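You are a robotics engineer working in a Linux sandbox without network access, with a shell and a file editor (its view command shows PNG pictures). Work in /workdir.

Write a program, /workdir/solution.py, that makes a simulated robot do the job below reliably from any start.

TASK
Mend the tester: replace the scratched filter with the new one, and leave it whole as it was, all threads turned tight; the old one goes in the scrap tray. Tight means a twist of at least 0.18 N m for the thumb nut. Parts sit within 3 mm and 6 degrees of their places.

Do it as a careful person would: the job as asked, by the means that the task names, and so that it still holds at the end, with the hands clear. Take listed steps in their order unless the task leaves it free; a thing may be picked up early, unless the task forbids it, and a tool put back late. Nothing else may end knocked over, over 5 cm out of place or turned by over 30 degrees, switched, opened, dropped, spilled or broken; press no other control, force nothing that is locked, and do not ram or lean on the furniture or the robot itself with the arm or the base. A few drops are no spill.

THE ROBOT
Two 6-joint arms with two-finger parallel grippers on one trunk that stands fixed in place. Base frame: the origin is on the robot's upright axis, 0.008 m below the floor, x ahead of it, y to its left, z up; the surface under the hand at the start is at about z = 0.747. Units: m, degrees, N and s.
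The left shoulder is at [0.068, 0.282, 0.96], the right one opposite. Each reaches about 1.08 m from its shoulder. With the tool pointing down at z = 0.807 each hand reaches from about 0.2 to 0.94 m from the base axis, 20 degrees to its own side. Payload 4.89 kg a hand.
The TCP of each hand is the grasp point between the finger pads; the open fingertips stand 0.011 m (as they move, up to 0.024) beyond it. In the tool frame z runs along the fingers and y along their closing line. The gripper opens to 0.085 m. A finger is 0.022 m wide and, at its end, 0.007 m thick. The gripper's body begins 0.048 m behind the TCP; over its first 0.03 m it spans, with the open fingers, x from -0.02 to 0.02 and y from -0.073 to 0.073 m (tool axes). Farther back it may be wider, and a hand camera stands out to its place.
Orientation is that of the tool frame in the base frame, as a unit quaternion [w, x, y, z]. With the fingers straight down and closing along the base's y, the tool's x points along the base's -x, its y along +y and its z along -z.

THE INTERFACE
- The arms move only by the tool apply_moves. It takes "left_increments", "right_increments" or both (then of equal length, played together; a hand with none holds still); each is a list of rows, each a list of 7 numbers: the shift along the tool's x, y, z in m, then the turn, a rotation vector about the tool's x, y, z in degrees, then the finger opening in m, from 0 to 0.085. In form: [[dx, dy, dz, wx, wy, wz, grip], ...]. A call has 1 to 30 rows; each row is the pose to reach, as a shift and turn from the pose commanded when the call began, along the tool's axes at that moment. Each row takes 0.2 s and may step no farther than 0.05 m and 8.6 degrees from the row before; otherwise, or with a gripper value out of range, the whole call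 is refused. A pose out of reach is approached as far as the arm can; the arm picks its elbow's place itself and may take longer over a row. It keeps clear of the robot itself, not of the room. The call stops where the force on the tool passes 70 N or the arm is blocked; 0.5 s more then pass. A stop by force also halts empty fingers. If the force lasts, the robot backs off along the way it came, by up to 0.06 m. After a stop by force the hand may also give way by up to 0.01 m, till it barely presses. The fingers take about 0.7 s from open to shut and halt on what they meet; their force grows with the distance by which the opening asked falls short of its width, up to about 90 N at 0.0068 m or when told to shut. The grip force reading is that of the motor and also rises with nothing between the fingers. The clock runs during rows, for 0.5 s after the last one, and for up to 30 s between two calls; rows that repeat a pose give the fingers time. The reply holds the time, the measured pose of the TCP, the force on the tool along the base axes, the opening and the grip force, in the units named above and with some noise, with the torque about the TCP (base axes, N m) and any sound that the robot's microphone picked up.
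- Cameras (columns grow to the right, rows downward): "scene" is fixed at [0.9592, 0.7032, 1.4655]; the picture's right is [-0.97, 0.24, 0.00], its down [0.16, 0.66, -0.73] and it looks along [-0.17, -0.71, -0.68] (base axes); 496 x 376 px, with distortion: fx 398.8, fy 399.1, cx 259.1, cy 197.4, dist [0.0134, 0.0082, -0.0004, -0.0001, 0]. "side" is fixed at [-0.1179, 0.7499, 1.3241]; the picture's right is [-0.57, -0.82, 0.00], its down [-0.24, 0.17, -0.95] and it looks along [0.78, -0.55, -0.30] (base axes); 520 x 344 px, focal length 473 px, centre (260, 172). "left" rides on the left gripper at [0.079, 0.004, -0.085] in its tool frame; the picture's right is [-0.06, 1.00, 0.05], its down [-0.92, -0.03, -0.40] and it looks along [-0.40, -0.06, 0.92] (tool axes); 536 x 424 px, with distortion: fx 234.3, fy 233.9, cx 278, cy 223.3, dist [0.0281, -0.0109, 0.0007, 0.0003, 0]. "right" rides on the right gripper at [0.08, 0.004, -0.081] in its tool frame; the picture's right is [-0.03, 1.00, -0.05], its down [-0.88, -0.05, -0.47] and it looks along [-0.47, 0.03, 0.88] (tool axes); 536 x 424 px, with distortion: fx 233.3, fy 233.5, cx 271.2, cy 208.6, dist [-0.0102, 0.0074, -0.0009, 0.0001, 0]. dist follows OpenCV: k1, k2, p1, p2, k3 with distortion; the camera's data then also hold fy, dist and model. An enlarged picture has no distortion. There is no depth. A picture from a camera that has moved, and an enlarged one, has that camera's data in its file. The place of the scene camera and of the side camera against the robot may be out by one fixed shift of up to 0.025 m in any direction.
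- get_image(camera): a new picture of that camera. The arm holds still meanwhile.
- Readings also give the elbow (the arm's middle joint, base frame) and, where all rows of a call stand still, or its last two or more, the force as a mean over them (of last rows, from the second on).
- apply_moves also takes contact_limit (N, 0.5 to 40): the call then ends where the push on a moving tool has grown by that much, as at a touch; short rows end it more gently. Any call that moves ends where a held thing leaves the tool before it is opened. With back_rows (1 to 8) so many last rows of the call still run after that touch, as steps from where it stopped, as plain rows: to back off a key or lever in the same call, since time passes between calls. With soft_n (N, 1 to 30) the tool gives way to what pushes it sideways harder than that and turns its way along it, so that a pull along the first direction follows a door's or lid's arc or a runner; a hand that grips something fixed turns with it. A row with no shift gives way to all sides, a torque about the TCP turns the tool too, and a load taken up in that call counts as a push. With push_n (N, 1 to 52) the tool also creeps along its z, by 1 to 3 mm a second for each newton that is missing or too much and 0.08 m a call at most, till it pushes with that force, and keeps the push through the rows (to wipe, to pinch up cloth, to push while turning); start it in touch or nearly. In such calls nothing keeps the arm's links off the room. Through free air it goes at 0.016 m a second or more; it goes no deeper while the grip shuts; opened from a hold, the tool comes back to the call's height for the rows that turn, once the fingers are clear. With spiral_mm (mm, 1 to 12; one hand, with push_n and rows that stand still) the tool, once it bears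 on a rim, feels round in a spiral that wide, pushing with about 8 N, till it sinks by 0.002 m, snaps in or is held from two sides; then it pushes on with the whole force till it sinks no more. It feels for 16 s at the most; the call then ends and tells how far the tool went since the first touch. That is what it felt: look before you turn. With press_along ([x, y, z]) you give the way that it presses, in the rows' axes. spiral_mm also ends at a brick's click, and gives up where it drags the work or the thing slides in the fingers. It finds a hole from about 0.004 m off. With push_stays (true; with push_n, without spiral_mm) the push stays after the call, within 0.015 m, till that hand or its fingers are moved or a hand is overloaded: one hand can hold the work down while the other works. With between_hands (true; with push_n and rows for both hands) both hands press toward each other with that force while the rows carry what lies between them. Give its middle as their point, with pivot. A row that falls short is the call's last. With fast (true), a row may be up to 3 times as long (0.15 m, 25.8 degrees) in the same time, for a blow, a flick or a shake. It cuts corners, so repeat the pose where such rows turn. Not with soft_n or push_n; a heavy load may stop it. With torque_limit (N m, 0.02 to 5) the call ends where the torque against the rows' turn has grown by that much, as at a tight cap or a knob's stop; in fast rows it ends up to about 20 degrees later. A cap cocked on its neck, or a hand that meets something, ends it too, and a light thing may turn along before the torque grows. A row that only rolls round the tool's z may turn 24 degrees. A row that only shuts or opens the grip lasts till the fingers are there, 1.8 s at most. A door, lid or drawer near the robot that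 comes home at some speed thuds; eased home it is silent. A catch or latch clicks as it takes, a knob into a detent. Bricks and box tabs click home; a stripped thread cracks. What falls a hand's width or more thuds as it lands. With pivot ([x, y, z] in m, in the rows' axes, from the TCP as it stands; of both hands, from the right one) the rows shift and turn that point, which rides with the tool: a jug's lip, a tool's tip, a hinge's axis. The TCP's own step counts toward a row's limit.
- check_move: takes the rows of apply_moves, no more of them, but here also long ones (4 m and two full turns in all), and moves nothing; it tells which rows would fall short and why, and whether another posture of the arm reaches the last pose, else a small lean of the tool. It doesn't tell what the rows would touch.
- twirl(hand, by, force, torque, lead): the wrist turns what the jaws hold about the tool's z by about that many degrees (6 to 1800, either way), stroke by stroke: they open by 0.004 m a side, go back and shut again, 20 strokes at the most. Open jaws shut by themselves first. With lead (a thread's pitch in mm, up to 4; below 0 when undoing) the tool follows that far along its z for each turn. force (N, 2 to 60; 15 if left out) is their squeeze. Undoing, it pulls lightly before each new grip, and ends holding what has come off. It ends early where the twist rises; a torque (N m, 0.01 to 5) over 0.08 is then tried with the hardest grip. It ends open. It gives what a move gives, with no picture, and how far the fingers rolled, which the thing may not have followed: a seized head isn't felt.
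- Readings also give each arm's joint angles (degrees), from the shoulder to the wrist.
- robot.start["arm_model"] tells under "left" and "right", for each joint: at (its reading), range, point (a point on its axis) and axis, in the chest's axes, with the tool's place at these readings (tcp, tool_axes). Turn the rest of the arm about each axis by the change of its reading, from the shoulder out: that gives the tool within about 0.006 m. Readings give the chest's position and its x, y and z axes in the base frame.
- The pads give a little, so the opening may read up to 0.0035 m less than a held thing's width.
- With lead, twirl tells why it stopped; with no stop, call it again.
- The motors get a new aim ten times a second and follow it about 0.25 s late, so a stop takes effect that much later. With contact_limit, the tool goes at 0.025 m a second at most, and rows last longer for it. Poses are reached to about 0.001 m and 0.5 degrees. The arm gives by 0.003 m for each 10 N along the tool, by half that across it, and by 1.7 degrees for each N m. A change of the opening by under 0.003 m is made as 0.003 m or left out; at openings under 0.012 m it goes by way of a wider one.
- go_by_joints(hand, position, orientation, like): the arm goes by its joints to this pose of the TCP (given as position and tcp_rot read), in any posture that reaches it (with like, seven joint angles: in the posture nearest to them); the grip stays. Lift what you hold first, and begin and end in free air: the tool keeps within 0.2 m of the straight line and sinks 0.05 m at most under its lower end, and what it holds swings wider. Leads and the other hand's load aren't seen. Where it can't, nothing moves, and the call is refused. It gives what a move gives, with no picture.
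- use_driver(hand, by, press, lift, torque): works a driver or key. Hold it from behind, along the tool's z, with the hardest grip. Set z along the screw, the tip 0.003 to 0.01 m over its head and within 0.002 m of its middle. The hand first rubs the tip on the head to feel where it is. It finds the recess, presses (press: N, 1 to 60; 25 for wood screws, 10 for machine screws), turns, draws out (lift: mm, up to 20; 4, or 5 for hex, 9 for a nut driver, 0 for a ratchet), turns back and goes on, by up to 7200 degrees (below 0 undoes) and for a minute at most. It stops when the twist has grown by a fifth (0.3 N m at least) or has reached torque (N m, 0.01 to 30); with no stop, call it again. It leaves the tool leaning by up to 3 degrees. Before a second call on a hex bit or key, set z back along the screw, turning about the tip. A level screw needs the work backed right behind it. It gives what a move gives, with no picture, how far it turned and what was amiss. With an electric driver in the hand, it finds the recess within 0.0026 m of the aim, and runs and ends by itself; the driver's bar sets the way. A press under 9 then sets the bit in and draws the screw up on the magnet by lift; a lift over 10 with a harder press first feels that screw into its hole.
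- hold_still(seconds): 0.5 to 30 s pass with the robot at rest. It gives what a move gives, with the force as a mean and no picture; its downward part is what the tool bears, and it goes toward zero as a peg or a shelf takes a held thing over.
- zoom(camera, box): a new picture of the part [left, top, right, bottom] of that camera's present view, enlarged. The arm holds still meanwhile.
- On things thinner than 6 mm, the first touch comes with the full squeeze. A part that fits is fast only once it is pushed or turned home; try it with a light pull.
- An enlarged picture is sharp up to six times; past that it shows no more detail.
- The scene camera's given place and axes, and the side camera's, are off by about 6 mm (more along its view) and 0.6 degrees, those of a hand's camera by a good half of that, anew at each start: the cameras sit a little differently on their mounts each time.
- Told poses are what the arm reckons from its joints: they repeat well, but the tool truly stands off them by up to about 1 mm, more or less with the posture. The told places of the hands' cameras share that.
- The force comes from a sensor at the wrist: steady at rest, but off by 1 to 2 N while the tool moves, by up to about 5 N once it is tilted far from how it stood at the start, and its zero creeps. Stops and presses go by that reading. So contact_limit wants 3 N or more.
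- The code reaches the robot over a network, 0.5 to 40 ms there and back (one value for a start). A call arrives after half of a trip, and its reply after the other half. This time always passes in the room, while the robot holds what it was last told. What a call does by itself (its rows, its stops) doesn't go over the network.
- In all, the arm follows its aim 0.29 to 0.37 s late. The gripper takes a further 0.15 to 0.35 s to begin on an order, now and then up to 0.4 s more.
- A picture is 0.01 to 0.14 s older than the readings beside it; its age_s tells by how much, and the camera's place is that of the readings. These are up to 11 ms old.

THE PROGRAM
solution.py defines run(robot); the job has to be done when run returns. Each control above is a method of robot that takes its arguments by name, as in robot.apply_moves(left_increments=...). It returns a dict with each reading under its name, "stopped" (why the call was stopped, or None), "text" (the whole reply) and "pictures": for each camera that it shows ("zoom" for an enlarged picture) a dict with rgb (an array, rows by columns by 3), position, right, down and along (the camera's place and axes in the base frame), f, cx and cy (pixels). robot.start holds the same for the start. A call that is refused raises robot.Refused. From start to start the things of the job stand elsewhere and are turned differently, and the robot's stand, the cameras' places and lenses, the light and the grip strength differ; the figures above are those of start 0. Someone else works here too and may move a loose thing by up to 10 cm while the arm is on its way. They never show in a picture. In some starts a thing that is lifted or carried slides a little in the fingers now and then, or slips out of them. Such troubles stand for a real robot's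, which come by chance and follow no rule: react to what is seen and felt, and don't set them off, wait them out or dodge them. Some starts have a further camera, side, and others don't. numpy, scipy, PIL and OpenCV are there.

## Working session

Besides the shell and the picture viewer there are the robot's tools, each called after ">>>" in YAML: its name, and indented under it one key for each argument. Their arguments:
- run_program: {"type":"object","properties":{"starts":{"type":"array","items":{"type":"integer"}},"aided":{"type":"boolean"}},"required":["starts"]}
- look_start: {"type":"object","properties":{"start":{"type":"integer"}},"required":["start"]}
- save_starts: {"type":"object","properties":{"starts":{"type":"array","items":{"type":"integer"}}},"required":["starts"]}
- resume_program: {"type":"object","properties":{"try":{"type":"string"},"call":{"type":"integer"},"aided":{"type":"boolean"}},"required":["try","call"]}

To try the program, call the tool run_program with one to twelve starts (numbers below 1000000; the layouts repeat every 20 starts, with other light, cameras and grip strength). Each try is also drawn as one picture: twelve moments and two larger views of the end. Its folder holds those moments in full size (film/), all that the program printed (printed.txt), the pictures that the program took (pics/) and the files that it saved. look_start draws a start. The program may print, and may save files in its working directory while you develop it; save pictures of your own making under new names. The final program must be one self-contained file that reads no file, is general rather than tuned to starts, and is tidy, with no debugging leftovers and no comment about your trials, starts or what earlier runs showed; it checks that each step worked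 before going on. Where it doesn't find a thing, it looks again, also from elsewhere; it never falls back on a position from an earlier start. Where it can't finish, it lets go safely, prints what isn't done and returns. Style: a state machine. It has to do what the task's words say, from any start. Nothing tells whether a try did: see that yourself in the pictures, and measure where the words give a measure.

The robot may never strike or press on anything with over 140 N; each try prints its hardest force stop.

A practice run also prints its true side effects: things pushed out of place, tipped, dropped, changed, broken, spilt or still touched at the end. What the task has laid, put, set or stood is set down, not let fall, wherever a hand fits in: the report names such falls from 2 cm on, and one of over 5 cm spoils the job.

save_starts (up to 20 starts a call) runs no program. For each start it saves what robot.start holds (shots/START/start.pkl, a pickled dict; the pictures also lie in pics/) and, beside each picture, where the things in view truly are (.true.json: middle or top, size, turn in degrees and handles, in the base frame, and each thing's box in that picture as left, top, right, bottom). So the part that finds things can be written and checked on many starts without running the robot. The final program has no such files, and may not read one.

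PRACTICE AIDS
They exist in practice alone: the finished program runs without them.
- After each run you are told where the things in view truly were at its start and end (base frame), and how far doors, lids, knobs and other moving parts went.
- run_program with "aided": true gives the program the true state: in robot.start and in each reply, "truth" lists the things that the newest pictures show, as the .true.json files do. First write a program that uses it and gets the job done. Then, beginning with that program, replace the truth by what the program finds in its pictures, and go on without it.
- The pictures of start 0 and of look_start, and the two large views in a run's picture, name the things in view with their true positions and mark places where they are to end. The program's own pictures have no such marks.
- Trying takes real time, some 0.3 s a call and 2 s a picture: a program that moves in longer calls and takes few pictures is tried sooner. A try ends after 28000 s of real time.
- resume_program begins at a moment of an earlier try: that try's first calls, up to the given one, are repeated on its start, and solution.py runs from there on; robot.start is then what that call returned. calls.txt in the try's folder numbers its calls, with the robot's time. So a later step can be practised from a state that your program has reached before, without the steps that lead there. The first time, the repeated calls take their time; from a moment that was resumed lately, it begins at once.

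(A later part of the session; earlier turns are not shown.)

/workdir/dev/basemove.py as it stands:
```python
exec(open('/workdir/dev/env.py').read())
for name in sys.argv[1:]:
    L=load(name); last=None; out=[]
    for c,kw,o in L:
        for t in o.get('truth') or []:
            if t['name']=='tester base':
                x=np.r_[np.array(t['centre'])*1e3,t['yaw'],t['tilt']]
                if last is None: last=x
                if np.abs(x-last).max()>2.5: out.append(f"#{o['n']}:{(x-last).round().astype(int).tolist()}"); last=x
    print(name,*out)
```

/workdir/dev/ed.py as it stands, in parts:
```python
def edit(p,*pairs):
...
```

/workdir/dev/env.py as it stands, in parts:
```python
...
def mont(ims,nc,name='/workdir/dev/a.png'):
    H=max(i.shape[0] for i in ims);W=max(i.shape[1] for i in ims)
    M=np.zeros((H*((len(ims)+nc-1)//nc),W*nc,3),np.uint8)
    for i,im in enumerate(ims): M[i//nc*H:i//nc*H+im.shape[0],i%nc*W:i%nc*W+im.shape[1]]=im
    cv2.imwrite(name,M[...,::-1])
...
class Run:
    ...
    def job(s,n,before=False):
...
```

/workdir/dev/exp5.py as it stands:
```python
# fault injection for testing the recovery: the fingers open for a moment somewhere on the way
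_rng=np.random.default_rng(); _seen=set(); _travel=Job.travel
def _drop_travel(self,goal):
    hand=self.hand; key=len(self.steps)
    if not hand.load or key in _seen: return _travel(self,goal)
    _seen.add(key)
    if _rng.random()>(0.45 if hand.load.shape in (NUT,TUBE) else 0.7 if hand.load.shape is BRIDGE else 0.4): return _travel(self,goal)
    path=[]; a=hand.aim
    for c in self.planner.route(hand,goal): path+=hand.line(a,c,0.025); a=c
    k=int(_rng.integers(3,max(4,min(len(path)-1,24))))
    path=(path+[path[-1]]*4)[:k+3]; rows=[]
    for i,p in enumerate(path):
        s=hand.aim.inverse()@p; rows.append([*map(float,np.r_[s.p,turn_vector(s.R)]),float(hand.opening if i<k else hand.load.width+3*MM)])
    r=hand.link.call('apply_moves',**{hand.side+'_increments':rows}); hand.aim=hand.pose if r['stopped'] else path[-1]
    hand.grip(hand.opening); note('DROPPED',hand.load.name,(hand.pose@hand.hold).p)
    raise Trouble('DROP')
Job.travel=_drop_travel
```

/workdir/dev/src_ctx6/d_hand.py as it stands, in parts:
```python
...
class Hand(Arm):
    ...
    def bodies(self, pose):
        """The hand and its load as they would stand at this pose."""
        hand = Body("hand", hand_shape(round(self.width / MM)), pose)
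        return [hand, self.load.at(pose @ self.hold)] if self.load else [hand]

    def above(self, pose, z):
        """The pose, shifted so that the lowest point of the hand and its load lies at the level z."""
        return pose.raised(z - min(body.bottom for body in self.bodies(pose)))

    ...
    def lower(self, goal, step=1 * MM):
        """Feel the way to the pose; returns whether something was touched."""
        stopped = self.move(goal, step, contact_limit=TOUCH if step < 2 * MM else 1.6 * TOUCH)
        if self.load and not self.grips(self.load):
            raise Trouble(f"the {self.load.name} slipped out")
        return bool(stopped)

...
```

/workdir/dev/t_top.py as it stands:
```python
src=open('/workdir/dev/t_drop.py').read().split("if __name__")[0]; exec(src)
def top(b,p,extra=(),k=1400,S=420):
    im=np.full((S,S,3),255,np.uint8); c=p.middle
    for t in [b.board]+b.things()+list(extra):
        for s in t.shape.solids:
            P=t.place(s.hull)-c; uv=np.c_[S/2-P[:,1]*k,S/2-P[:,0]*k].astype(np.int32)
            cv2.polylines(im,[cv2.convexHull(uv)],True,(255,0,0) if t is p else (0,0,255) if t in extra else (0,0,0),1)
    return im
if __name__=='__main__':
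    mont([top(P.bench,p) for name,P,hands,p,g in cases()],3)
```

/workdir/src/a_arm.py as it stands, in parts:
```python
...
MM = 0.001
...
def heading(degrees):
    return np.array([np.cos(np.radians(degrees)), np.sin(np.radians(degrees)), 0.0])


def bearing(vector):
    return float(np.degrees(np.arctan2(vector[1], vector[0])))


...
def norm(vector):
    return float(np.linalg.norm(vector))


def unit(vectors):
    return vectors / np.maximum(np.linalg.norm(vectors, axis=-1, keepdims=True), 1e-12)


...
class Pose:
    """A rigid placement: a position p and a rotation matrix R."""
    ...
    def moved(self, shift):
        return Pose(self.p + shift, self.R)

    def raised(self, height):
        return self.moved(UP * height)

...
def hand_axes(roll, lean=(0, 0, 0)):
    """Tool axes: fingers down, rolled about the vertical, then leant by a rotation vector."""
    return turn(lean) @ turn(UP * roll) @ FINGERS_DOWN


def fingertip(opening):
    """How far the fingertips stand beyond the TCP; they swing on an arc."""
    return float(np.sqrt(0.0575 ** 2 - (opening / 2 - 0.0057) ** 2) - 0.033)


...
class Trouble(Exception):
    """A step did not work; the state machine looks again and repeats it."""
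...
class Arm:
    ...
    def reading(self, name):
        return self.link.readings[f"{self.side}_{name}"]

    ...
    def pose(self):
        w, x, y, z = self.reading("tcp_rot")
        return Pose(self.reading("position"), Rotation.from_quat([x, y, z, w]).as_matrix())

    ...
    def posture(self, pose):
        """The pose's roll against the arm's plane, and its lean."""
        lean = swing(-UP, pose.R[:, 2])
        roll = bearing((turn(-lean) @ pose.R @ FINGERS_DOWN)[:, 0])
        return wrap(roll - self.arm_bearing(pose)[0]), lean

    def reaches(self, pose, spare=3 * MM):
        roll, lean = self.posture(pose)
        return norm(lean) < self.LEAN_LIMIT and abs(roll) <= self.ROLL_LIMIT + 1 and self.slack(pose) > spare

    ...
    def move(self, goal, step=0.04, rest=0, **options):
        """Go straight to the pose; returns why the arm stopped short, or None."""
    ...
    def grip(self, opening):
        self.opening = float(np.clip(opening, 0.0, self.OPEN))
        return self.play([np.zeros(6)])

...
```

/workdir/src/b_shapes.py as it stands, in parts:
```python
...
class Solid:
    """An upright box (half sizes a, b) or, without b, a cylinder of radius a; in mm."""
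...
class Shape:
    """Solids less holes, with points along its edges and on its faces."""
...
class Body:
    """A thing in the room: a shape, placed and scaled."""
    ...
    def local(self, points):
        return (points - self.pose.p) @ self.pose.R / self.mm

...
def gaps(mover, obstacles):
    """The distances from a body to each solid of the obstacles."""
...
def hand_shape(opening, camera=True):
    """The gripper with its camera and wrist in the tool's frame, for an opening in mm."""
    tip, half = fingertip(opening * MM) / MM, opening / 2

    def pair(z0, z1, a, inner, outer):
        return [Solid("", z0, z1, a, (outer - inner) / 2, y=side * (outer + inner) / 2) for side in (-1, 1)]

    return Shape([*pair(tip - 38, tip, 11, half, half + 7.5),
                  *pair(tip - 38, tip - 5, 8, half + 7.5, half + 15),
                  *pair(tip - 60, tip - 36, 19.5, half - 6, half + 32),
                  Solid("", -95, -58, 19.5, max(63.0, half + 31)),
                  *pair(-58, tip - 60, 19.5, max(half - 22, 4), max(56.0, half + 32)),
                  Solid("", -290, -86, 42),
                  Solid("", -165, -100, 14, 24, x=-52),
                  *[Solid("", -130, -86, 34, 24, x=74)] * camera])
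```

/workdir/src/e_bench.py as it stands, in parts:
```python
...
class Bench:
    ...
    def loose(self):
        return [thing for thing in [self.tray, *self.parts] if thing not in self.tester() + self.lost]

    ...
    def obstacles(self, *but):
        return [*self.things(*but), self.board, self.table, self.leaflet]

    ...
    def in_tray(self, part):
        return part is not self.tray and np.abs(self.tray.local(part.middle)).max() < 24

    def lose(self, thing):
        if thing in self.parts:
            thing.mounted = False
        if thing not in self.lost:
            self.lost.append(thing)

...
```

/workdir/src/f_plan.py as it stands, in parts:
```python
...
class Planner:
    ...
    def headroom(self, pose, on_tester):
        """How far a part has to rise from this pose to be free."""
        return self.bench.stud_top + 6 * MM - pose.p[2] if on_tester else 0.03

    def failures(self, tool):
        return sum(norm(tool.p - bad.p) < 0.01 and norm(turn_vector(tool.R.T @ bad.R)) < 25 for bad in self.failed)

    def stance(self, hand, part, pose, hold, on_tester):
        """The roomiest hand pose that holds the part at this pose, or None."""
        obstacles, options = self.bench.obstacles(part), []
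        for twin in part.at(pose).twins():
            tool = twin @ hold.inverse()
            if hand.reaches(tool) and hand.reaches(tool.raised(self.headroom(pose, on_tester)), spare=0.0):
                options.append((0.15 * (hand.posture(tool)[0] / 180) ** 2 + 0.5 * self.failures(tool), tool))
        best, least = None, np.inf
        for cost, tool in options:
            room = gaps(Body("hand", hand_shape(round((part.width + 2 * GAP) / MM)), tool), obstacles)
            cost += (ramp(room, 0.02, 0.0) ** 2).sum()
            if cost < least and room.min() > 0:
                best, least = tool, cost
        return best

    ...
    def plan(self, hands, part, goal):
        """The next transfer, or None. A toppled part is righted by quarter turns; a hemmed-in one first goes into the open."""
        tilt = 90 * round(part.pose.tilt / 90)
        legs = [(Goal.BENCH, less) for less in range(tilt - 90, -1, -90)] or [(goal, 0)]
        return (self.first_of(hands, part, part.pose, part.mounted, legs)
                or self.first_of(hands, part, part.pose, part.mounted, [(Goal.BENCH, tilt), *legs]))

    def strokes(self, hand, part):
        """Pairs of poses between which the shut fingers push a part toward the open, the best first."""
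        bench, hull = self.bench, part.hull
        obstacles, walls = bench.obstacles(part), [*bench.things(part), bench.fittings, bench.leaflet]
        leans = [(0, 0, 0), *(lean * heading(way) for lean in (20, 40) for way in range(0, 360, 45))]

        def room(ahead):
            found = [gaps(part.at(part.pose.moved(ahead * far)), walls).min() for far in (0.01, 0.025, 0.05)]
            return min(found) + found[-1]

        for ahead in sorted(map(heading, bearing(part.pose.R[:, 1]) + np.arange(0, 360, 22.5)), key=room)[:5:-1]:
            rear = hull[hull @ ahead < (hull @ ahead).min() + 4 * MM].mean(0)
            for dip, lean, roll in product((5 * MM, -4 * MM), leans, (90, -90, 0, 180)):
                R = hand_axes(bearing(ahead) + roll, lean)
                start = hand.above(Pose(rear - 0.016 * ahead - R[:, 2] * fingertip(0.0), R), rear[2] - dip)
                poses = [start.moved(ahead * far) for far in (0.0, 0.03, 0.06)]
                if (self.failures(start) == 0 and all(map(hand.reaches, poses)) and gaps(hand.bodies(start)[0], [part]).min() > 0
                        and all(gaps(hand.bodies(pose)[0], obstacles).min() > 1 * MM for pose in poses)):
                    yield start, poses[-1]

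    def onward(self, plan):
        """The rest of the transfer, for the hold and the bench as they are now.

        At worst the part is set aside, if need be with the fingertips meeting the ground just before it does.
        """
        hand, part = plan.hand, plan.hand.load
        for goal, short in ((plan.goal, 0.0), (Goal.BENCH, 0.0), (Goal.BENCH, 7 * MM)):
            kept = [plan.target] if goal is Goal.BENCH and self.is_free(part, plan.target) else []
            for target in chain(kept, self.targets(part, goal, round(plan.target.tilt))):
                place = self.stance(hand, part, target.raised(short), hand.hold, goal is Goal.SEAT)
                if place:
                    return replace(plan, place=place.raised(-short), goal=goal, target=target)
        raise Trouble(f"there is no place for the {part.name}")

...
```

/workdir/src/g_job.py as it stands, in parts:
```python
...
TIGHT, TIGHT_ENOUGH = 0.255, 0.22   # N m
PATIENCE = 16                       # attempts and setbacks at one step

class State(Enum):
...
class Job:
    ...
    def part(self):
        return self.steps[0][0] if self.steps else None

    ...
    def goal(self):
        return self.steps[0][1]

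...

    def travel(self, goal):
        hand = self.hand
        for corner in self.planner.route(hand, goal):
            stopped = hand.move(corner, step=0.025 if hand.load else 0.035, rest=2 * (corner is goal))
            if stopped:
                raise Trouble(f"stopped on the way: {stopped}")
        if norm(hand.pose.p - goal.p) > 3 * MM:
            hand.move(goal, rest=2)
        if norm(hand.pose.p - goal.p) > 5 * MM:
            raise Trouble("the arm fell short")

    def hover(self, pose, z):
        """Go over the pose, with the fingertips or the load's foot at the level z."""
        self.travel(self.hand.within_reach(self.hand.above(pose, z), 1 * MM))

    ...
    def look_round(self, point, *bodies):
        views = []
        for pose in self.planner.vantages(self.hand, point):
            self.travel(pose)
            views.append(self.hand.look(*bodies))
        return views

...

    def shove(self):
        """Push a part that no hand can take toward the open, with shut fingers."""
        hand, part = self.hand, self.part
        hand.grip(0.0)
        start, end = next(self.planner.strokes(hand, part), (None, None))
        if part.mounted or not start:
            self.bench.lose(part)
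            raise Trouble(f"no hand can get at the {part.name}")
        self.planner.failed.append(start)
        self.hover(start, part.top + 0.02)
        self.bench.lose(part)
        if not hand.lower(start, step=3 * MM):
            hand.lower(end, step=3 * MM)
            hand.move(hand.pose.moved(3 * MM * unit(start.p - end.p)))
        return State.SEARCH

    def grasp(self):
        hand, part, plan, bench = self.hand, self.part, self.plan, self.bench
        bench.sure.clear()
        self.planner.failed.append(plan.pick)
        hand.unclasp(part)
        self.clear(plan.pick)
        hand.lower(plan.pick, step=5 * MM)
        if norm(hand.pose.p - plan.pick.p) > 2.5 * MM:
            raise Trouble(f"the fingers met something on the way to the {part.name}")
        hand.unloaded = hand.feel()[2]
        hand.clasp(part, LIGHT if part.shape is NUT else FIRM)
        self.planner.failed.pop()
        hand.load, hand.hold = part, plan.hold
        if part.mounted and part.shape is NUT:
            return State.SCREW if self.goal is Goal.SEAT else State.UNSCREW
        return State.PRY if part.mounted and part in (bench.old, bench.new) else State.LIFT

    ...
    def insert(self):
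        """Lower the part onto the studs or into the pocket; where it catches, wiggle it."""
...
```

```bash
cd /workdir && cat > dev/t_sh2.py <<'E'
exec(open('/workdir/dev/t_top.py').read().rsplit("if __name__",1)[0])
ims=[]
for name in sys.argv[1:]:
    r=Run(name); S=r.S
    for s in [s for s in S if s[1]=='SHOVE']:
        r.S=[s]; j=r.job(s[0]); h=j.hand; h.link.readings[h.side+'_width']=0.0; p=j.part
        st=next(j.planner.strokes(h,p),None); tips=Shape(hand_shape(0).solids[:2])
        print(name,s[0],st and (np.round(h.posture(st[0])[1]),round((h.bodies(st[0])[0].bottom-j.bench.floor)*1e3,1)),round(p.pose.tilt))
        ims.append(top(j.bench,p,[Body('h',tips,q) for q in st or ()],k=1000,S=300))
mont(ims,4)
E
python dev/t_sh2.py 027_start127 027_start130
```

```text
027_start127 679 (array([ -0., -40.,   0.]), np.float64(12.3)) 90
027_start127 701 (array([-28., -28.,   0.]), np.float64(3.0)) 90
027_start127 723 None 90
027_start127 742 (array([-28., -28.,   0.]), np.float64(4.2)) 90
027_start127 764 (array([ -0., -40.,   0.]), np.float64(12.3)) 90
027_start130 425 (array([0., 0., 0.]), np.float64(23.6)) 7
027_start130 447 (array([0., 0., 0.]), np.float64(22.9)) 7
027_start130 470 (array([ -0., -40.,   0.]), np.float64(8.4)) 15
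027_start130 492 (array([-14., -14.,   0.]), np.float64(13.7)) 17
027_start130 514 (array([0., 0., 0.]), np.float64(8.3)) 0
027_start130 537 (array([-14., -14.,   0.]), np.float64(8.1)) 0
027_start130 561 (array([-14., -14.,   0.]), np.float64(8.2)) 0
```

View /workdir/dev/a.png

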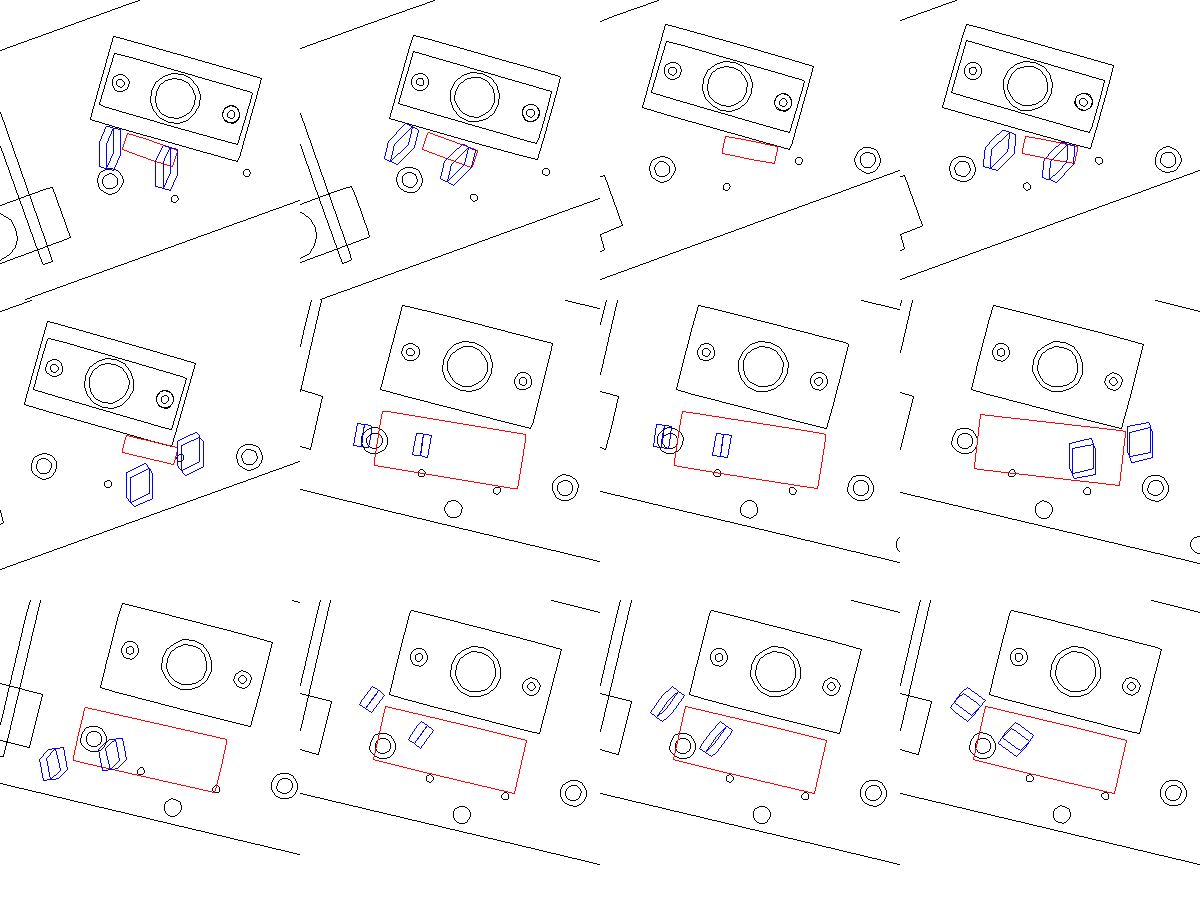

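```bash
cd /workdir && grep -n -m2 -B4 "TROUBLE the arm fell short" runs/027_start133/log.txt | cut -c1-260; grep -B9 "TROUBLE the fingers met" runs/027_start127/log.txt runs/027_start120/log.txt -h | grep "STATE\|cont=\|^check" | cut -c1-200;  grep -h -B40 "TROUBLE the fingers met" runs/027_start127/log.txt runs/027_start120/log.txt | grep "^plan\|^guess" | cut -c1-200; grep -h DROPPED runs/027_start120/log.txt runs/027_start133/log.txt | grep nut
```

```text
1290-   #759 t=1523.2 l n=17 [-112.3 59.8 -39.9|0 -0 100|33.5] 359.0 -71.5 979.5 F 0.79 -0.09 -0.29 Tz 0.01 w 33.7 0.0 j -11
1291-   #760 zoom left [142, 165, 249, 250]
1292-   #761 t=1525.5 l n=10 [-0.1 -220.1 0.2|-0 0 -0|33.5] 185.6 -186.7 979.0 F 1.3 -0.2 -0.5 Tz 0.01 w 33.7 0.1 j 10
1293-   #762 t=1526.4 l n=3 [-0.3 -12.3 -0.0|0 0 -0|33.5] 185.8 -186.6 979.0 F 0.9 0.0 -0.4 Tz 0.01 w 33.7 0.0 j 9
1294:TROUBLE the arm fell short
--
1362-   #825 t=1801.6 l n=17 [-112.3 59.5 -40.0|0 -0 100|41.7] 358.5 -70.3 978.9 F 0.66 0.11 -0.29 Tz 0.02 w 41.7 0.0 j -11
1363-   #826 zoom left [143, 162, 251, 247]
1364-   #827 t=1803.9 l n=10 [0.2 -219.9 -0.1|0 0 0|41.7] 186.0 -184.8 978.7 F 1.1 -0.1 -0.8 Tz 0.0 w 41.7 0.0 j 9
1365-   #828 t=1804.8 l n=3 [-0.8 -12.6 -0.3|-0 -0 -0|41.7] 185.9 -184.9 978.8 F 0.8 -0.2 -0.5 Tz 0.01 w 41.7 0.0 j 9
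1366:TROUBLE the arm fell short
check thumb nut [-0.23 -0.04  0.  ] 0.97 1.0 1.0
STATE GRASP thumb nut @127 err [-0.6 -0.  -0.3] tilt 90
   #130 t=293.3 r n=7 [17.2 -0.0 23.7|0 -0 -0|33.9] cont=4.800000000000001 743.1 -46.5 801.7 F 1.2 -2.2 2.1 Tz -0.07 w 34.0 0.1 j -168 stopped:row 3 (: the force on the tool changed by as much as 
check thumb nut [0.22 0.   0.  ] 0.98 1.0 1.0
STATE GRASP thumb nut @137 err [-0.4 -0.  -0.3] tilt 90
   #140 t=308.1 r n=7 [17.2 -0.0 23.7|0 -0 0|33.9] cont=4.800000000000001 742.6 -46.7 801.8 F -0.1 -2.0 2.5 Tz 0.0 w 34.0 0.2 j -168 stopped:row 3 (: the force on the tool changed by as much as 
check thumb nut [-0.11  0.05  0.  ] 0.96 1.0 1.0
STATE GRASP thumb nut @147 err [-0.5  0.1 -0.3] tilt 90
   #150 t=323.4 r n=7 [17.2 -0.0 23.7|-0 -0 0|33.9] cont=4.800000000000001 744.1 -46.5 802.1 F 0.3 -1.9 1.0 Tz -0.05 w 34.0 0.0 j -168 stopped:row 3 (: the force on the tool changed by as much as 
check thumb nut [ 0.06 -0.14  0.  ] 0.97 1.0 1.0
STATE GRASP thumb nut @157 err [-0.4 -0.1 -0.3] tilt 90
   #160 t=338.2 r n=7 [17.2 0.0 23.7|0 0 -0|33.9] cont=4.800000000000001 742.2 -47.1 800.7 F 1.4 -0.9 -0.1 Tz -0.06 w 34.0 0.1 j -168 stopped:row 3 (: the force on the tool changed by as much as 
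check thumb nut [-0.01 -1.06  0.  ] 0.95 0.85 1.0
STATE GRASP thumb nut @592 err [ 0.6 -0.9  0.3] tilt 42
   #595 t=1114.8 l n=7 [19.5 0.0 21.5|0 0 0|33.3] cont=4.800000000000001 813.8 -25.8 812.2 F -3.1 -0.7 0.8 Tz 0.19 w 33.5 0.1 j -29 stopped:row 4 ( the force on the tool changed by as much as w
plan right BENCH [-11.219    0.      26.6753] (163.7634407483705, array([ 0.2349, 35.9992, -0.    ])) (78.45574854755114, array([-44.3573, -30.7966,   0.    ])) [0.7084 0.1536 0.7418]
plan right BENCH [-11.219    0.      26.6753] (163.61705852272797, array([ 0.3458, 35.9983, -0.    ])) (78.45574854755114, array([-44.3573, -30.7966,   0.    ])) [0.7084 0.1536 0.7418]
plan right BENCH [-11.219    0.      26.6753] (163.63450799382338, array([ 0.3352, 35.9984, -0.    ])) (78.45574854755114, array([-44.3573, -30.7966,   0.    ])) [0.7084 0.1536 0.7418]
plan right BENCH [-11.219    0.      26.6753] (163.76703290867704, array([ 0.2298, 35.9993, -0.    ])) (78.45574854755114, array([-44.3573, -30.7966,   0.    ])) [0.7084 0.1536 0.7418]
guess [ 0.824 -0.035  0.768] 0.82 [ 0.823 -0.035  0.768] 42 0.88 0.96 1.0 [([0.779, 0.166, 0.765], 76.0, 0), ([0.823, -0.035, 0.768], 51.0, 42)]
plan left SEAT [ 0.      0.     27.8297] (-34.97145284158029, array([-32.4554, -26.8245,   0.    ])) (-70.89494552287573, array([0., 0., 0.])) [0.8655 0.0559 0.8672]
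DROPPED thumb nut [0.8523 0.0407 0.8939]
DROPPED thumb nut [0.8491 0.0386 0.8896]
DROPPED thumb nut [0.8677 0.166  0.89  ]
DROPPED thumb nut [0.5773 0.3149 0.8932]
DROPPED thumb nut [0.6143 0.1616 0.8931]
DROPPED thumb nut [0.5553 0.3057 0.8886]
```

```bash
cd /workdir && cat > dev/t_gap.py <<'E'
exec(open('/workdir/dev/env.py').read())
for spec in sys.argv[1:]:
    name,n=spec.split(':'); n=int(n); r=Run(name); j=r.job(n,before=True); h=j.hand; b=j.bench
    O=b.obstacles(j.part); names=[(o.name,i) for o in O for i,_ in enumerate(o.shape.solids)]
    print(spec,'part in base',b.base.local(j.part.middle).round(),'now above pick',((h.pose.p-j.plan.pick.p)*1e3).round(1),'torque',h.reading('ft_torque'),'F',h.reading('contact_force'),'joints',h.reading('joint angles'))
    for dz in (0,10,20,30,40,60):
        out=[]
        for k,s in enumerate(hand_shape(round(h.width/MM)).solids):
            g=gaps(Body('h',Shape([s]),j.plan.pick.raised(dz*MM)),O); out.append((round(g.min()*1e3,1),k,names[g.argmin()]))
        print('  ',dz,*[f'{a} hand{k} {o}' for a,k,o in sorted(out)[:3]])
E
python dev/t_gap.py 027_start127:130 027_start120:595; sed -n '/#126 /,/#133 /p' runs/027_start127/log.txt | grep -v track | cut -c1-170; sed -n '/#589 /,/#598 /p' runs/027_start120/log.txt | grep -v track | cut -c1-170; python dev/basemove.py 027_start127 027_start120
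```

```text
027_start127:130 part in base [163. -16.  13.] now above pick [ 6.1  0.7 32. ] torque [0.22, 0.08, -0.07] F [1.2, -2.2, 2.1] joints [15.4, 75.4, 0.0, 16.2, 58.8, 79.4, -168.3]
   0 1.6 hand6 ('eyepiece bridge', 0) 2.5 hand0 ('work board', 0) 2.5 hand1 ('work board', 0)
   10 1.6 hand6 ('eyepiece bridge', 0) 12.5 hand0 ('work board', 0) 12.5 hand1 ('work board', 0)
   20 1.6 hand6 ('eyepiece bridge', 0) 16.4 hand7 ('eyepiece bridge', 0) 22.5 hand0 ('work board', 0)
   30 1.6 hand6 ('eyepiece bridge', 0) 12.1 hand7 ('eyepiece bridge', 0) 25.2 hand4 ('stage plate', 0)
   40 1.6 hand6 ('eyepiece bridge', 0) 8.7 hand7 ('eyepiece bridge', 0) 25.1 hand4 ('eyepiece bridge', 0)
   60 11.3 hand7 ('eyepiece bridge', 0) 12.4 hand6 ('eyepiece bridge', 0) 19.5 hand4 ('eyepiece bridge', 0)
027_start120:595 part in base [165. -24.  11.] now above pick [-1.2 -0.9 28.5] torque [0.05, -0.15, 0.19] F [-3.1, -0.7, 0.8] joints [15.6, 55.2, 0.0, 78.5, 170.5, 67.3, -28.7]
   0 -0.6 hand6 ('eyepiece bridge', 0) 0.6 hand0 ('work board', 0) 0.6 hand1 ('work board', 0)
   10 -1.5 hand6 ('eyepiece bridge', 0) 6.7 hand8 ('stage plate', 0) 10.6 hand0 ('work board', 0)
   20 -1.5 hand6 ('eyepiece bridge', 0) 12.3 hand8 ('stage plate', 0) 16.2 hand5 ('stage plate', 0)
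   30 -1.5 hand6 ('eyepiece bridge', 0) 7.5 hand8 ('eyepiece bridge', 0) 20.8 hand5 ('stage plate', 0)
   40 -1.5 hand6 ('eyepiece bridge', 0) 5.5 hand8 ('eyepiece bridge', 0) 22.7 hand5 ('eyepiece bridge', 0)
   60 5.5 hand8 ('eyepiece bridge', 0) 9.3 hand6 ('eyepiece bridge', 0) 13.3 hand5 ('eyepiece bridge', 0)
   #126 get_image right
   #127 zoom right [226, 121, 333, 206]
check thumb nut [-0.23 -0.04  0.  ] 0.97 1.0 1.0
STATE GRASP thumb nut @127 err [-0.6 -0.  -0.3] tilt 90
   #128 t=290.7 r n=1 [0.0 0.0 0.0|0 0 0|33.9] 736.0 -47.5 827.5 F 1.57 -0.44 0.32 Tz -0.01 w 34.0 0.1 j -167
   #129 t=292.1 r n=3 [17.6 -0.2 22.9|0 0 0|33.9] 740.9 -46.9 802.4 F -6.5 -8.8 8.5 Tz 0.05 w 34.0 0.0 j -168
   #130 t=293.3 r n=7 [17.2 -0.0 23.7|0 -0 -0|33.9] cont=4.800000000000001 743.1 -46.5 801.7 F 1.2 -2.2 2.1 Tz -0.07 w 34.0 0.1 j -168 stopped:row 3 (: the force on the t
TROUBLE the fingers met something on the way to the thumb nut
STATE RECOVER thumb nut @130 err [-0.6 -0.  -0.3] tilt 90
   #131 t=294.6 r n=3 [0.0 0.0 0.0|0 0 0|33.9] 742.5 -46.7 802.0 F 2.85 -1.97 1.66 Tz -0.16 w 34.0 0.2 j -168
   #132 t=295.9 r n=1 [0.0 0.0 0.0|0 0 0|42.0] 742.1 -47.0 801.3 F 1.94 -3.05 0.34 Tz -0.2 w 42.0 0.1 j -168
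   #133 t=301.0 r n=21 [-63.1 -1.5 -76.3|-0 -0 -0|42.0] cont=7.0 731.9 -48.4 899.6 F 0.8 0.1 0.7 Tz 0.01 w 42.0 0.0 j -168
   #589 t=1109.7 l n=13 [14.3 -13.2 76.6|-26 -36 -68|33.3] 814.5 -24.5 861.8 F 0.2 0.8 -0.2 Tz 0.01 w 33.5 0.1 j -28
   #590 t=1111.2 l n=4 [13.4 0.1 14.8|-0 -0 0|33.3] 814.3 -24.2 841.4 F 0.88 0.65 -0.87 Tz -0.04 w 33.5 0.0 j -28
   #591 get_image left
   #592 zoom left [217, 119, 324, 204]
check thumb nut [-0.01 -1.06  0.  ] 0.95 0.85 1.0
STATE GRASP thumb nut @592 err [ 0.6 -0.9  0.3] tilt 42
   #593 t=1112.2 l n=1 [0.0 0.0 0.0|0 0 0|33.3] 814.4 -24.2 841.6 F 0.95 0.66 -0.88 Tz -0.04 w 33.5 0.0 j -28
   #594 t=1113.6 l n=3 [18.7 -0.1 22.0|1 -0 1|33.3] 814.2 -25.7 814.5 F -5.3 -0.9 1.9 Tz 0.38 w 33.5 0.2 j -29
   #595 t=1114.8 l n=7 [19.5 0.0 21.5|0 0 0|33.3] cont=4.800000000000001 813.8 -25.8 812.2 F -3.1 -0.7 0.8 Tz 0.19 w 33.5 0.1 j -29 stopped:row 4 ( the force on the tool 
TROUBLE the fingers met something on the way to the thumb nut
STATE RECOVER thumb nut @595 err [ 0.6 -0.9  0.3] tilt 42
   #596 t=1116.1 l n=3 [0.0 0.0 0.0|0 0 0|33.3] 813.8 -25.9 812.7 F -4.43 -1.35 1.11 Tz 0.25 w 33.5 0.1 j -29
   #597 t=1117.8 l n=1 [0.0 0.0 0.0|0 0 0|41.5] 814.1 -25.6 812.6 F -0.21 0.62 0.06 Tz 0.0 w 41.7 0.1 j -29
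   #598 t=1123.0 l n=22 [-67.7 1.6 -74.5|-0 0 0|41.5] cont=7.0 816.7 -24.5 912.9 F 0.0 0.6 -0.9 Tz 0.02 w 41.7 0.1 j -29
027_start127 #149:[4, -1, 0, 4, 0]
027_start120
```

```bash
cd /workdir && python - <<'E'
import sys; sys.path.insert(0,'/workdir/dev')
from ed import edit
edit('src/g_job.py',
(("    def shove(self):","    def grasp(self):"),'''    def shove(self):
        """Push a part that no hand can take toward the open, with shut fingers; then look for it and its neighbours."""
        hand, part, bench = self.hand, self.part, self.bench
        hand.grip(0.0)
        start, end = next(self.planner.strokes(hand, part), (None, None))
        if start and not part.mounted:
            self.planner.failed.append(start)
            self.hover(start, part.top + 0.02)
            if not hand.lower(start, step=3 * MM):
                hand.lower(end, step=3 * MM)
                hand.move(hand.pose.moved(3 * MM * unit(start.p - end.p)))
        for thing in [part, *bench.loose()]:
            if thing is part or (gaps(part, [thing]).min() < 0.01 and not bench.in_tray(thing)):
                bench.lose(thing)
        return State.SEARCH

'''),
("PATIENCE = 16    ","PATIENCE = 30    "),
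('''            hand.move(goal, rest=2)
        if norm(hand.pose.p - goal.p) > 5 * MM:
            raise Trouble("the arm fell short")
''','''            hand.move(goal, rest=2)
        if norm(hand.pose.p - goal.p) > tolerance:
            raise Trouble("the arm fell short")
'''),
("def travel(self, goal):","def travel(self, goal, tolerance=5 * MM):"),
('''            self.travel(pose)
            views''','''            self.travel(pose, np.inf)
            views'''))
edit('src/f_plan.py',
(("            for dip, lean, roll in product(","    def onward"),'''            levels = (max(rear[2] - 5 * MM, part.bottom + 2 * MM), rear[2] + 4 * MM)
            for z, lean, roll in product(levels, leans, (90, -90, 0, 180)):
                R = hand_axes(bearing(ahead) + roll, lean)
                start = hand.above(Pose(rear - 0.016 * ahead - R[:, 2] * fingertip(0.0), R), z)
                before, at, past = sweep = [hand.bodies(start.moved(ahead * far))[0] for far in (0.0, 0.025, 0.06)]
                if (not self.failures(start) and gaps(before, [part]).min() > 0 and gaps(at, [part]).min() < -1.5 * MM
                        and all(hand.reaches(body.pose) and gaps(body, obstacles).min() > 1 * MM for body in sweep)):
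                    yield start, past.pose

'''),
('''            if hand.reaches(tool) and hand.reaches(tool.raised(self.headroom(pose, on_tester)), spare=0.0):
''','''            if self.failures(tool) < 2 and hand.reaches(tool) and hand.reaches(tool.raised(self.headroom(pose, on_tester)), 0.0):
'''))
edit('src/b_shapes.py',
('''Solid("", -290, -86, 42),
                  Solid("", -165, -100, 14, 24, x=-52),
                  *[Solid("", -130, -86, 34, 24, x=74)] * camera])''','''Solid("", -290, -86, 42),
                  Solid("", -165, -100, 14, 24, x=-52),
                  *[Solid("", -130, -86, 34, 24, x=74), Solid("", -290, -100, 52)] * camera])'''))
edit('dev/exp5.py',("def _drop_travel(self,goal):","def _drop_travel(self,goal,*t):"),("return _travel(self,goal)","return _travel(self,goal,*t)"))
E
grep -n "travel" dev/exp6.py | head -3; python dev/t_sh2.py 027_start127 027_start130; cat dev/t_plan.py | head -30; python dev/t_drop.py | grep -c FAIL
```

```text
027_start127 679 (array([ -0., -40.,   0.]), np.float64(12.3)) 90
027_start127 701 (array([-28., -28.,   0.]), np.float64(3.0)) 90
027_start127 723 None 90
027_start127 742 (array([-28., -28.,   0.]), np.float64(4.2)) 90
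027_start127 764 None 90
027_start130 425 (array([0., 0., 0.]), np.float64(2.6)) 7
027_start130 447 (array([ -0., -40.,   0.]), np.float64(2.2)) 7
027_start130 470 (array([-14., -14.,   0.]), np.float64(1.9)) 15
027_start130 492 (array([-20.,   0.,   0.]), np.float64(13.7)) 17
027_start130 514 (array([0., 0., 0.]), np.float64(2.5)) 0
027_start130 537 (array([-14., -14.,   0.]), np.float64(2.2)) 0
027_start130 561 (array([-28., -28.,   0.]), np.float64(2.3)) 0
exec(open('/workdir/dev/env.py').read())
def note(*a): pass
class R: start=pickle.load(open('/workdir/shots/0/start.pkl','rb'))
for name in sys.argv[1:]:
    r=Run(name); r.S=[s for s in r.S if s[1]=='CHOOSE'][:1]; old=r.job(r.S[0][0]); ob=old.bench
    b=Bench(ob.board); b.set_tester(ob.base.pose,ob.base.scale); b.tray.pose=ob.tray.pose; b.new.pose=ob.new.pose; b.lost=[]
    if ob.lost: continue
    P=Planner(b); hands=old.hands; out=[]; t0=time.time()
    steps=[*((p,Goal.BENCH) for p in b.stack),(b.old,Goal.TRAY),*((p,Goal.SEAT) for p in [b.new,*reversed(b.stack)])]
    while steps and len(out)<25:
        p,g=steps[0]; pl=P.plan(hands,p,g)
        if pl.hand is not hands[0]: hands.reverse()
        tip=pl.hold.inverse()([0,0,fingertip(p.width)])[2]/p.mm
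        out.append(f'{p.name.split()[-1][:3]}:{pl.hand.side[0]}{norm(pl.hand.posture(pl.pick)[1]):.0f}/{tip:.0f}'+('' if pl.goal is g else '*'))
        p.pose=pl.target; p.mounted=pl.goal is Goal.SEAT
        if pl.goal is g: steps.pop(0)
    print(name,*out,round(time.time()-t0))
5
```

View /workdir/dev/a.png

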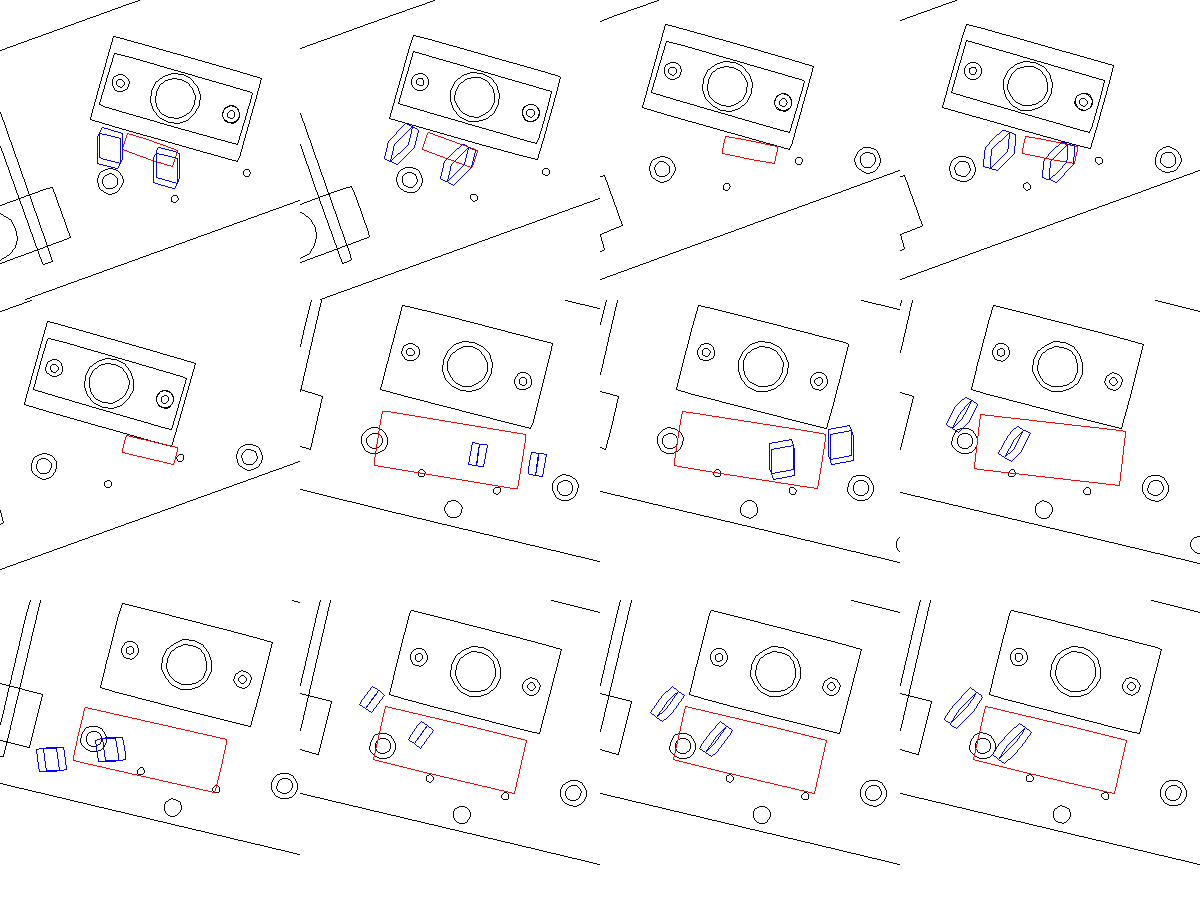

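```bash
cd /workdir && python - <<'E'
import sys; sys.path.insert(0,'/workdir/dev')
from ed import edit
edit('src/f_plan.py',
("for z, lean, roll in product(levels, leans, (90, -90, 0, 180)):","for z, aside, lean, roll in product(levels, (0, 20, -20), leans, (90, -90, 0, 180)):"),
("Pose(rear - 0.016 * ahead - R[:, 2]","Pose(rear - 0.017 * heading(bearing(ahead) + aside) - R[:, 2]"))
E
time python dev/t_sh2.py 027_start127; python dev/t_plan.py $(cd runs; ls -d 023_* 025_*) | cut -c1-200
```

```text
027_start127 679 (array([ -0., -40.,   0.]), np.float64(3.3)) 90
027_start127 701 (array([-28., -28.,   0.]), np.float64(3.0)) 90
027_start127 723 (array([0., 0., 0.]), np.float64(3.4)) 90
027_start127 742 (array([-28., -28.,   0.]), np.float64(4.2)) 90
027_start127 764 (array([ 14., -14.,   0.]), np.float64(12.3)) 90
023_start100 nut:l0/4 nut:l0/4 bri:l0/-5 tub:l0/21 tub:l0/21 pla:l0/-5 fil:l0/5* fil:r0/5 fil:l18/10 pla:l0/-5 tub:l0/21 tub:l0/21 bri:l0/-5 nut:l0/4 nut:l0/4 2
023_start101 nut:l0/4 nut:l0/4 bri:l0/-5 tub:l0/21 tub:l0/21 pla:l0/-5 fil:l0/5* fil:r18/8 fil:l18/10 pla:l0/-5 tub:l0/21 tub:l0/21 bri:l0/-5 nut:l0/4 nut:l0/4 2
023_start102 nut:r0/4 nut:r0/4 bri:r0/-5 tub:r0/21 tub:r0/21 pla:r0/-5 fil:r0/5 fil:r0/6 pla:r0/-5 tub:r0/21 tub:r0/21 bri:r0/-5 nut:r0/4 nut:r0/4 1
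023_start103 nut:r0/4 nut:r0/4 bri:r0/-5 tub:r0/21 tub:r0/21 pla:r0/-5 fil:r0/5 fil:r0/6 pla:r0/-5 tub:r0/21 tub:r0/21 bri:r0/-5 nut:r0/4 nut:r0/4 1
023_start104 nut:l0/4 nut:l0/4 bri:l0/-5 tub:l0/21 tub:l0/21 pla:l0/-5 fil:r0/5 fil:r0/6 pla:l0/-5 tub:l0/21 tub:l0/21 bri:l0/-5 nut:l0/4 nut:l0/4 1
023_start105 nut:l0/4 nut:l0/4 bri:l0/-5 tub:l0/21 tub:l0/21 pla:l0/-5 fil:l0/5* fil:r0/5 fil:l0/6 pla:l0/-5 tub:l0/21 tub:l0/21 bri:l0/-5 nut:l0/4 nut:l0/4 2
023_start106 nut:r0/4 nut:r0/4 bri:r0/-5 tub:r0/21 tub:r0/21 pla:r0/-5 fil:r0/5 fil:r0/6 pla:r0/-5 tub:r0/21 tub:r0/21 bri:r0/-5 nut:r0/4 nut:r0/4 1
023_start107 nut:l0/4 nut:l0/4 bri:l0/-5 tub:l0/21 tub:l0/21 pla:l0/-5 fil:r0/5 fil:r0/6 pla:l0/-5 tub:l0/21 tub:l0/21 bri:l0/-5 nut:l0/4 nut:l0/4 1
023_start108 nut:l0/4 nut:l0/4 bri:l0/-5 tub:l0/21 tub:l0/21 pla:l0/-5 fil:l0/5 fil:l0/6 pla:l0/-5 tub:l0/21 tub:l0/21 bri:l0/-5 nut:l0/4 nut:l0/4 1
023_start109 nut:l0/4 nut:l0/4 bri:l0/-5 tub:l0/21 tub:l0/21 pla:l0/-5 fil:l0/5* fil:r0/5 fil:r18/10 pla:l0/-5 tub:l0/21 tub:l0/21 bri:l0/-5 nut:l0/4 nut:l0/4 2
025_start110 nut:l0/4 nut:l0/4 bri:l0/-5 tub:l0/21 tub:l0/21 pla:l0/-5 fil:r0/5 fil:r0/6 pla:l0/-5 tub:l0/21 tub:l0/21 bri:l0/-5 nut:l0/4 nut:l0/4 1
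025_start111 nut:l0/4 nut:l0/4 bri:l0/-5 tub:l0/21 tub:l0/21 pla:l0/-5 fil:l0/5 fil:l0/6 pla:l0/-5 tub:l0/21 tub:l0/21 bri:l0/-5 nut:l0/4 nut:l0/4 1
025_start112 nut:l0/4 nut:l0/4 bri:l0/-5 tub:l0/21 tub:l0/21 pla:l0/-5 fil:r0/5 fil:r0/6 pla:l0/-5 tub:l0/21 tub:l0/21 bri:l0/-5 nut:l0/4 nut:l0/4 1
025_start113 nut:l0/4 nut:l0/4 bri:l0/-5 tub:l0/21 tub:l0/21 pla:l0/-5 fil:l0/5 fil:l0/6 pla:l0/-5 tub:l0/21 tub:l0/21 bri:l0/-5 nut:l0/4 nut:l0/4 1
025_start114 nut:l0/4 nut:l0/4 bri:l0/-5 tub:l0/21 tub:l0/21 pla:l0/-5 fil:l0/5 fil:l0/6 pla:l0/-5 tub:l0/21 tub:l0/21 bri:l0/-5 nut:l0/4 nut:l0/4 1
025_start115 nut:l0/4 nut:l0/4 bri:l0/-5 tub:l0/21 tub:l0/21 pla:l0/-5 fil:r0/5 fil:r0/6 pla:r0/-5 tub:r0/21 tub:r0/21 bri:r0/-5 nut:r0/4 nut:r0/4 1
025_start116 nut:l0/4 nut:l0/4 bri:l0/-5 tub:l0/21 tub:l0/21 pla:l0/-5 fil:l0/5 fil:r0/6 pla:l0/-5 tub:l0/21 tub:l0/21 bri:l0/-5 nut:l0/4 nut:l0/4 1
025_start117 nut:l0/4 nut:l0/4 bri:l0/-5 tub:l0/21 tub:l0/21 pla:l0/-5 fil:r0/5 fil:r0/6 pla:l0/-5 tub:l0/21 tub:l0/21 bri:l0/-5 nut:l0/4 nut:l0/4 1
025_start118 nut:l0/4 nut:l0/4 bri:l0/-5 tub:l0/21 tub:l0/21 pla:l0/-5 fil:r0/5 fil:r0/6 pla:l0/-5 tub:l0/21 tub:l0/21 bri:l0/-5 nut:l0/4 nut:l0/4 1
025_start119 nut:l0/4 nut:l0/4 bri:l0/-5 tub:l0/21 tub:l0/21 pla:l0/1 fil:l0/5* fil:r0/5 fil:l9/8 pla:l0/1 tub:l0/21 tub:l0/21 bri:l0/-5 nut:l0/4 nut:l0/4 2
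real	0m17.755s
user	0m17.804s
sys	0m0.071s
```

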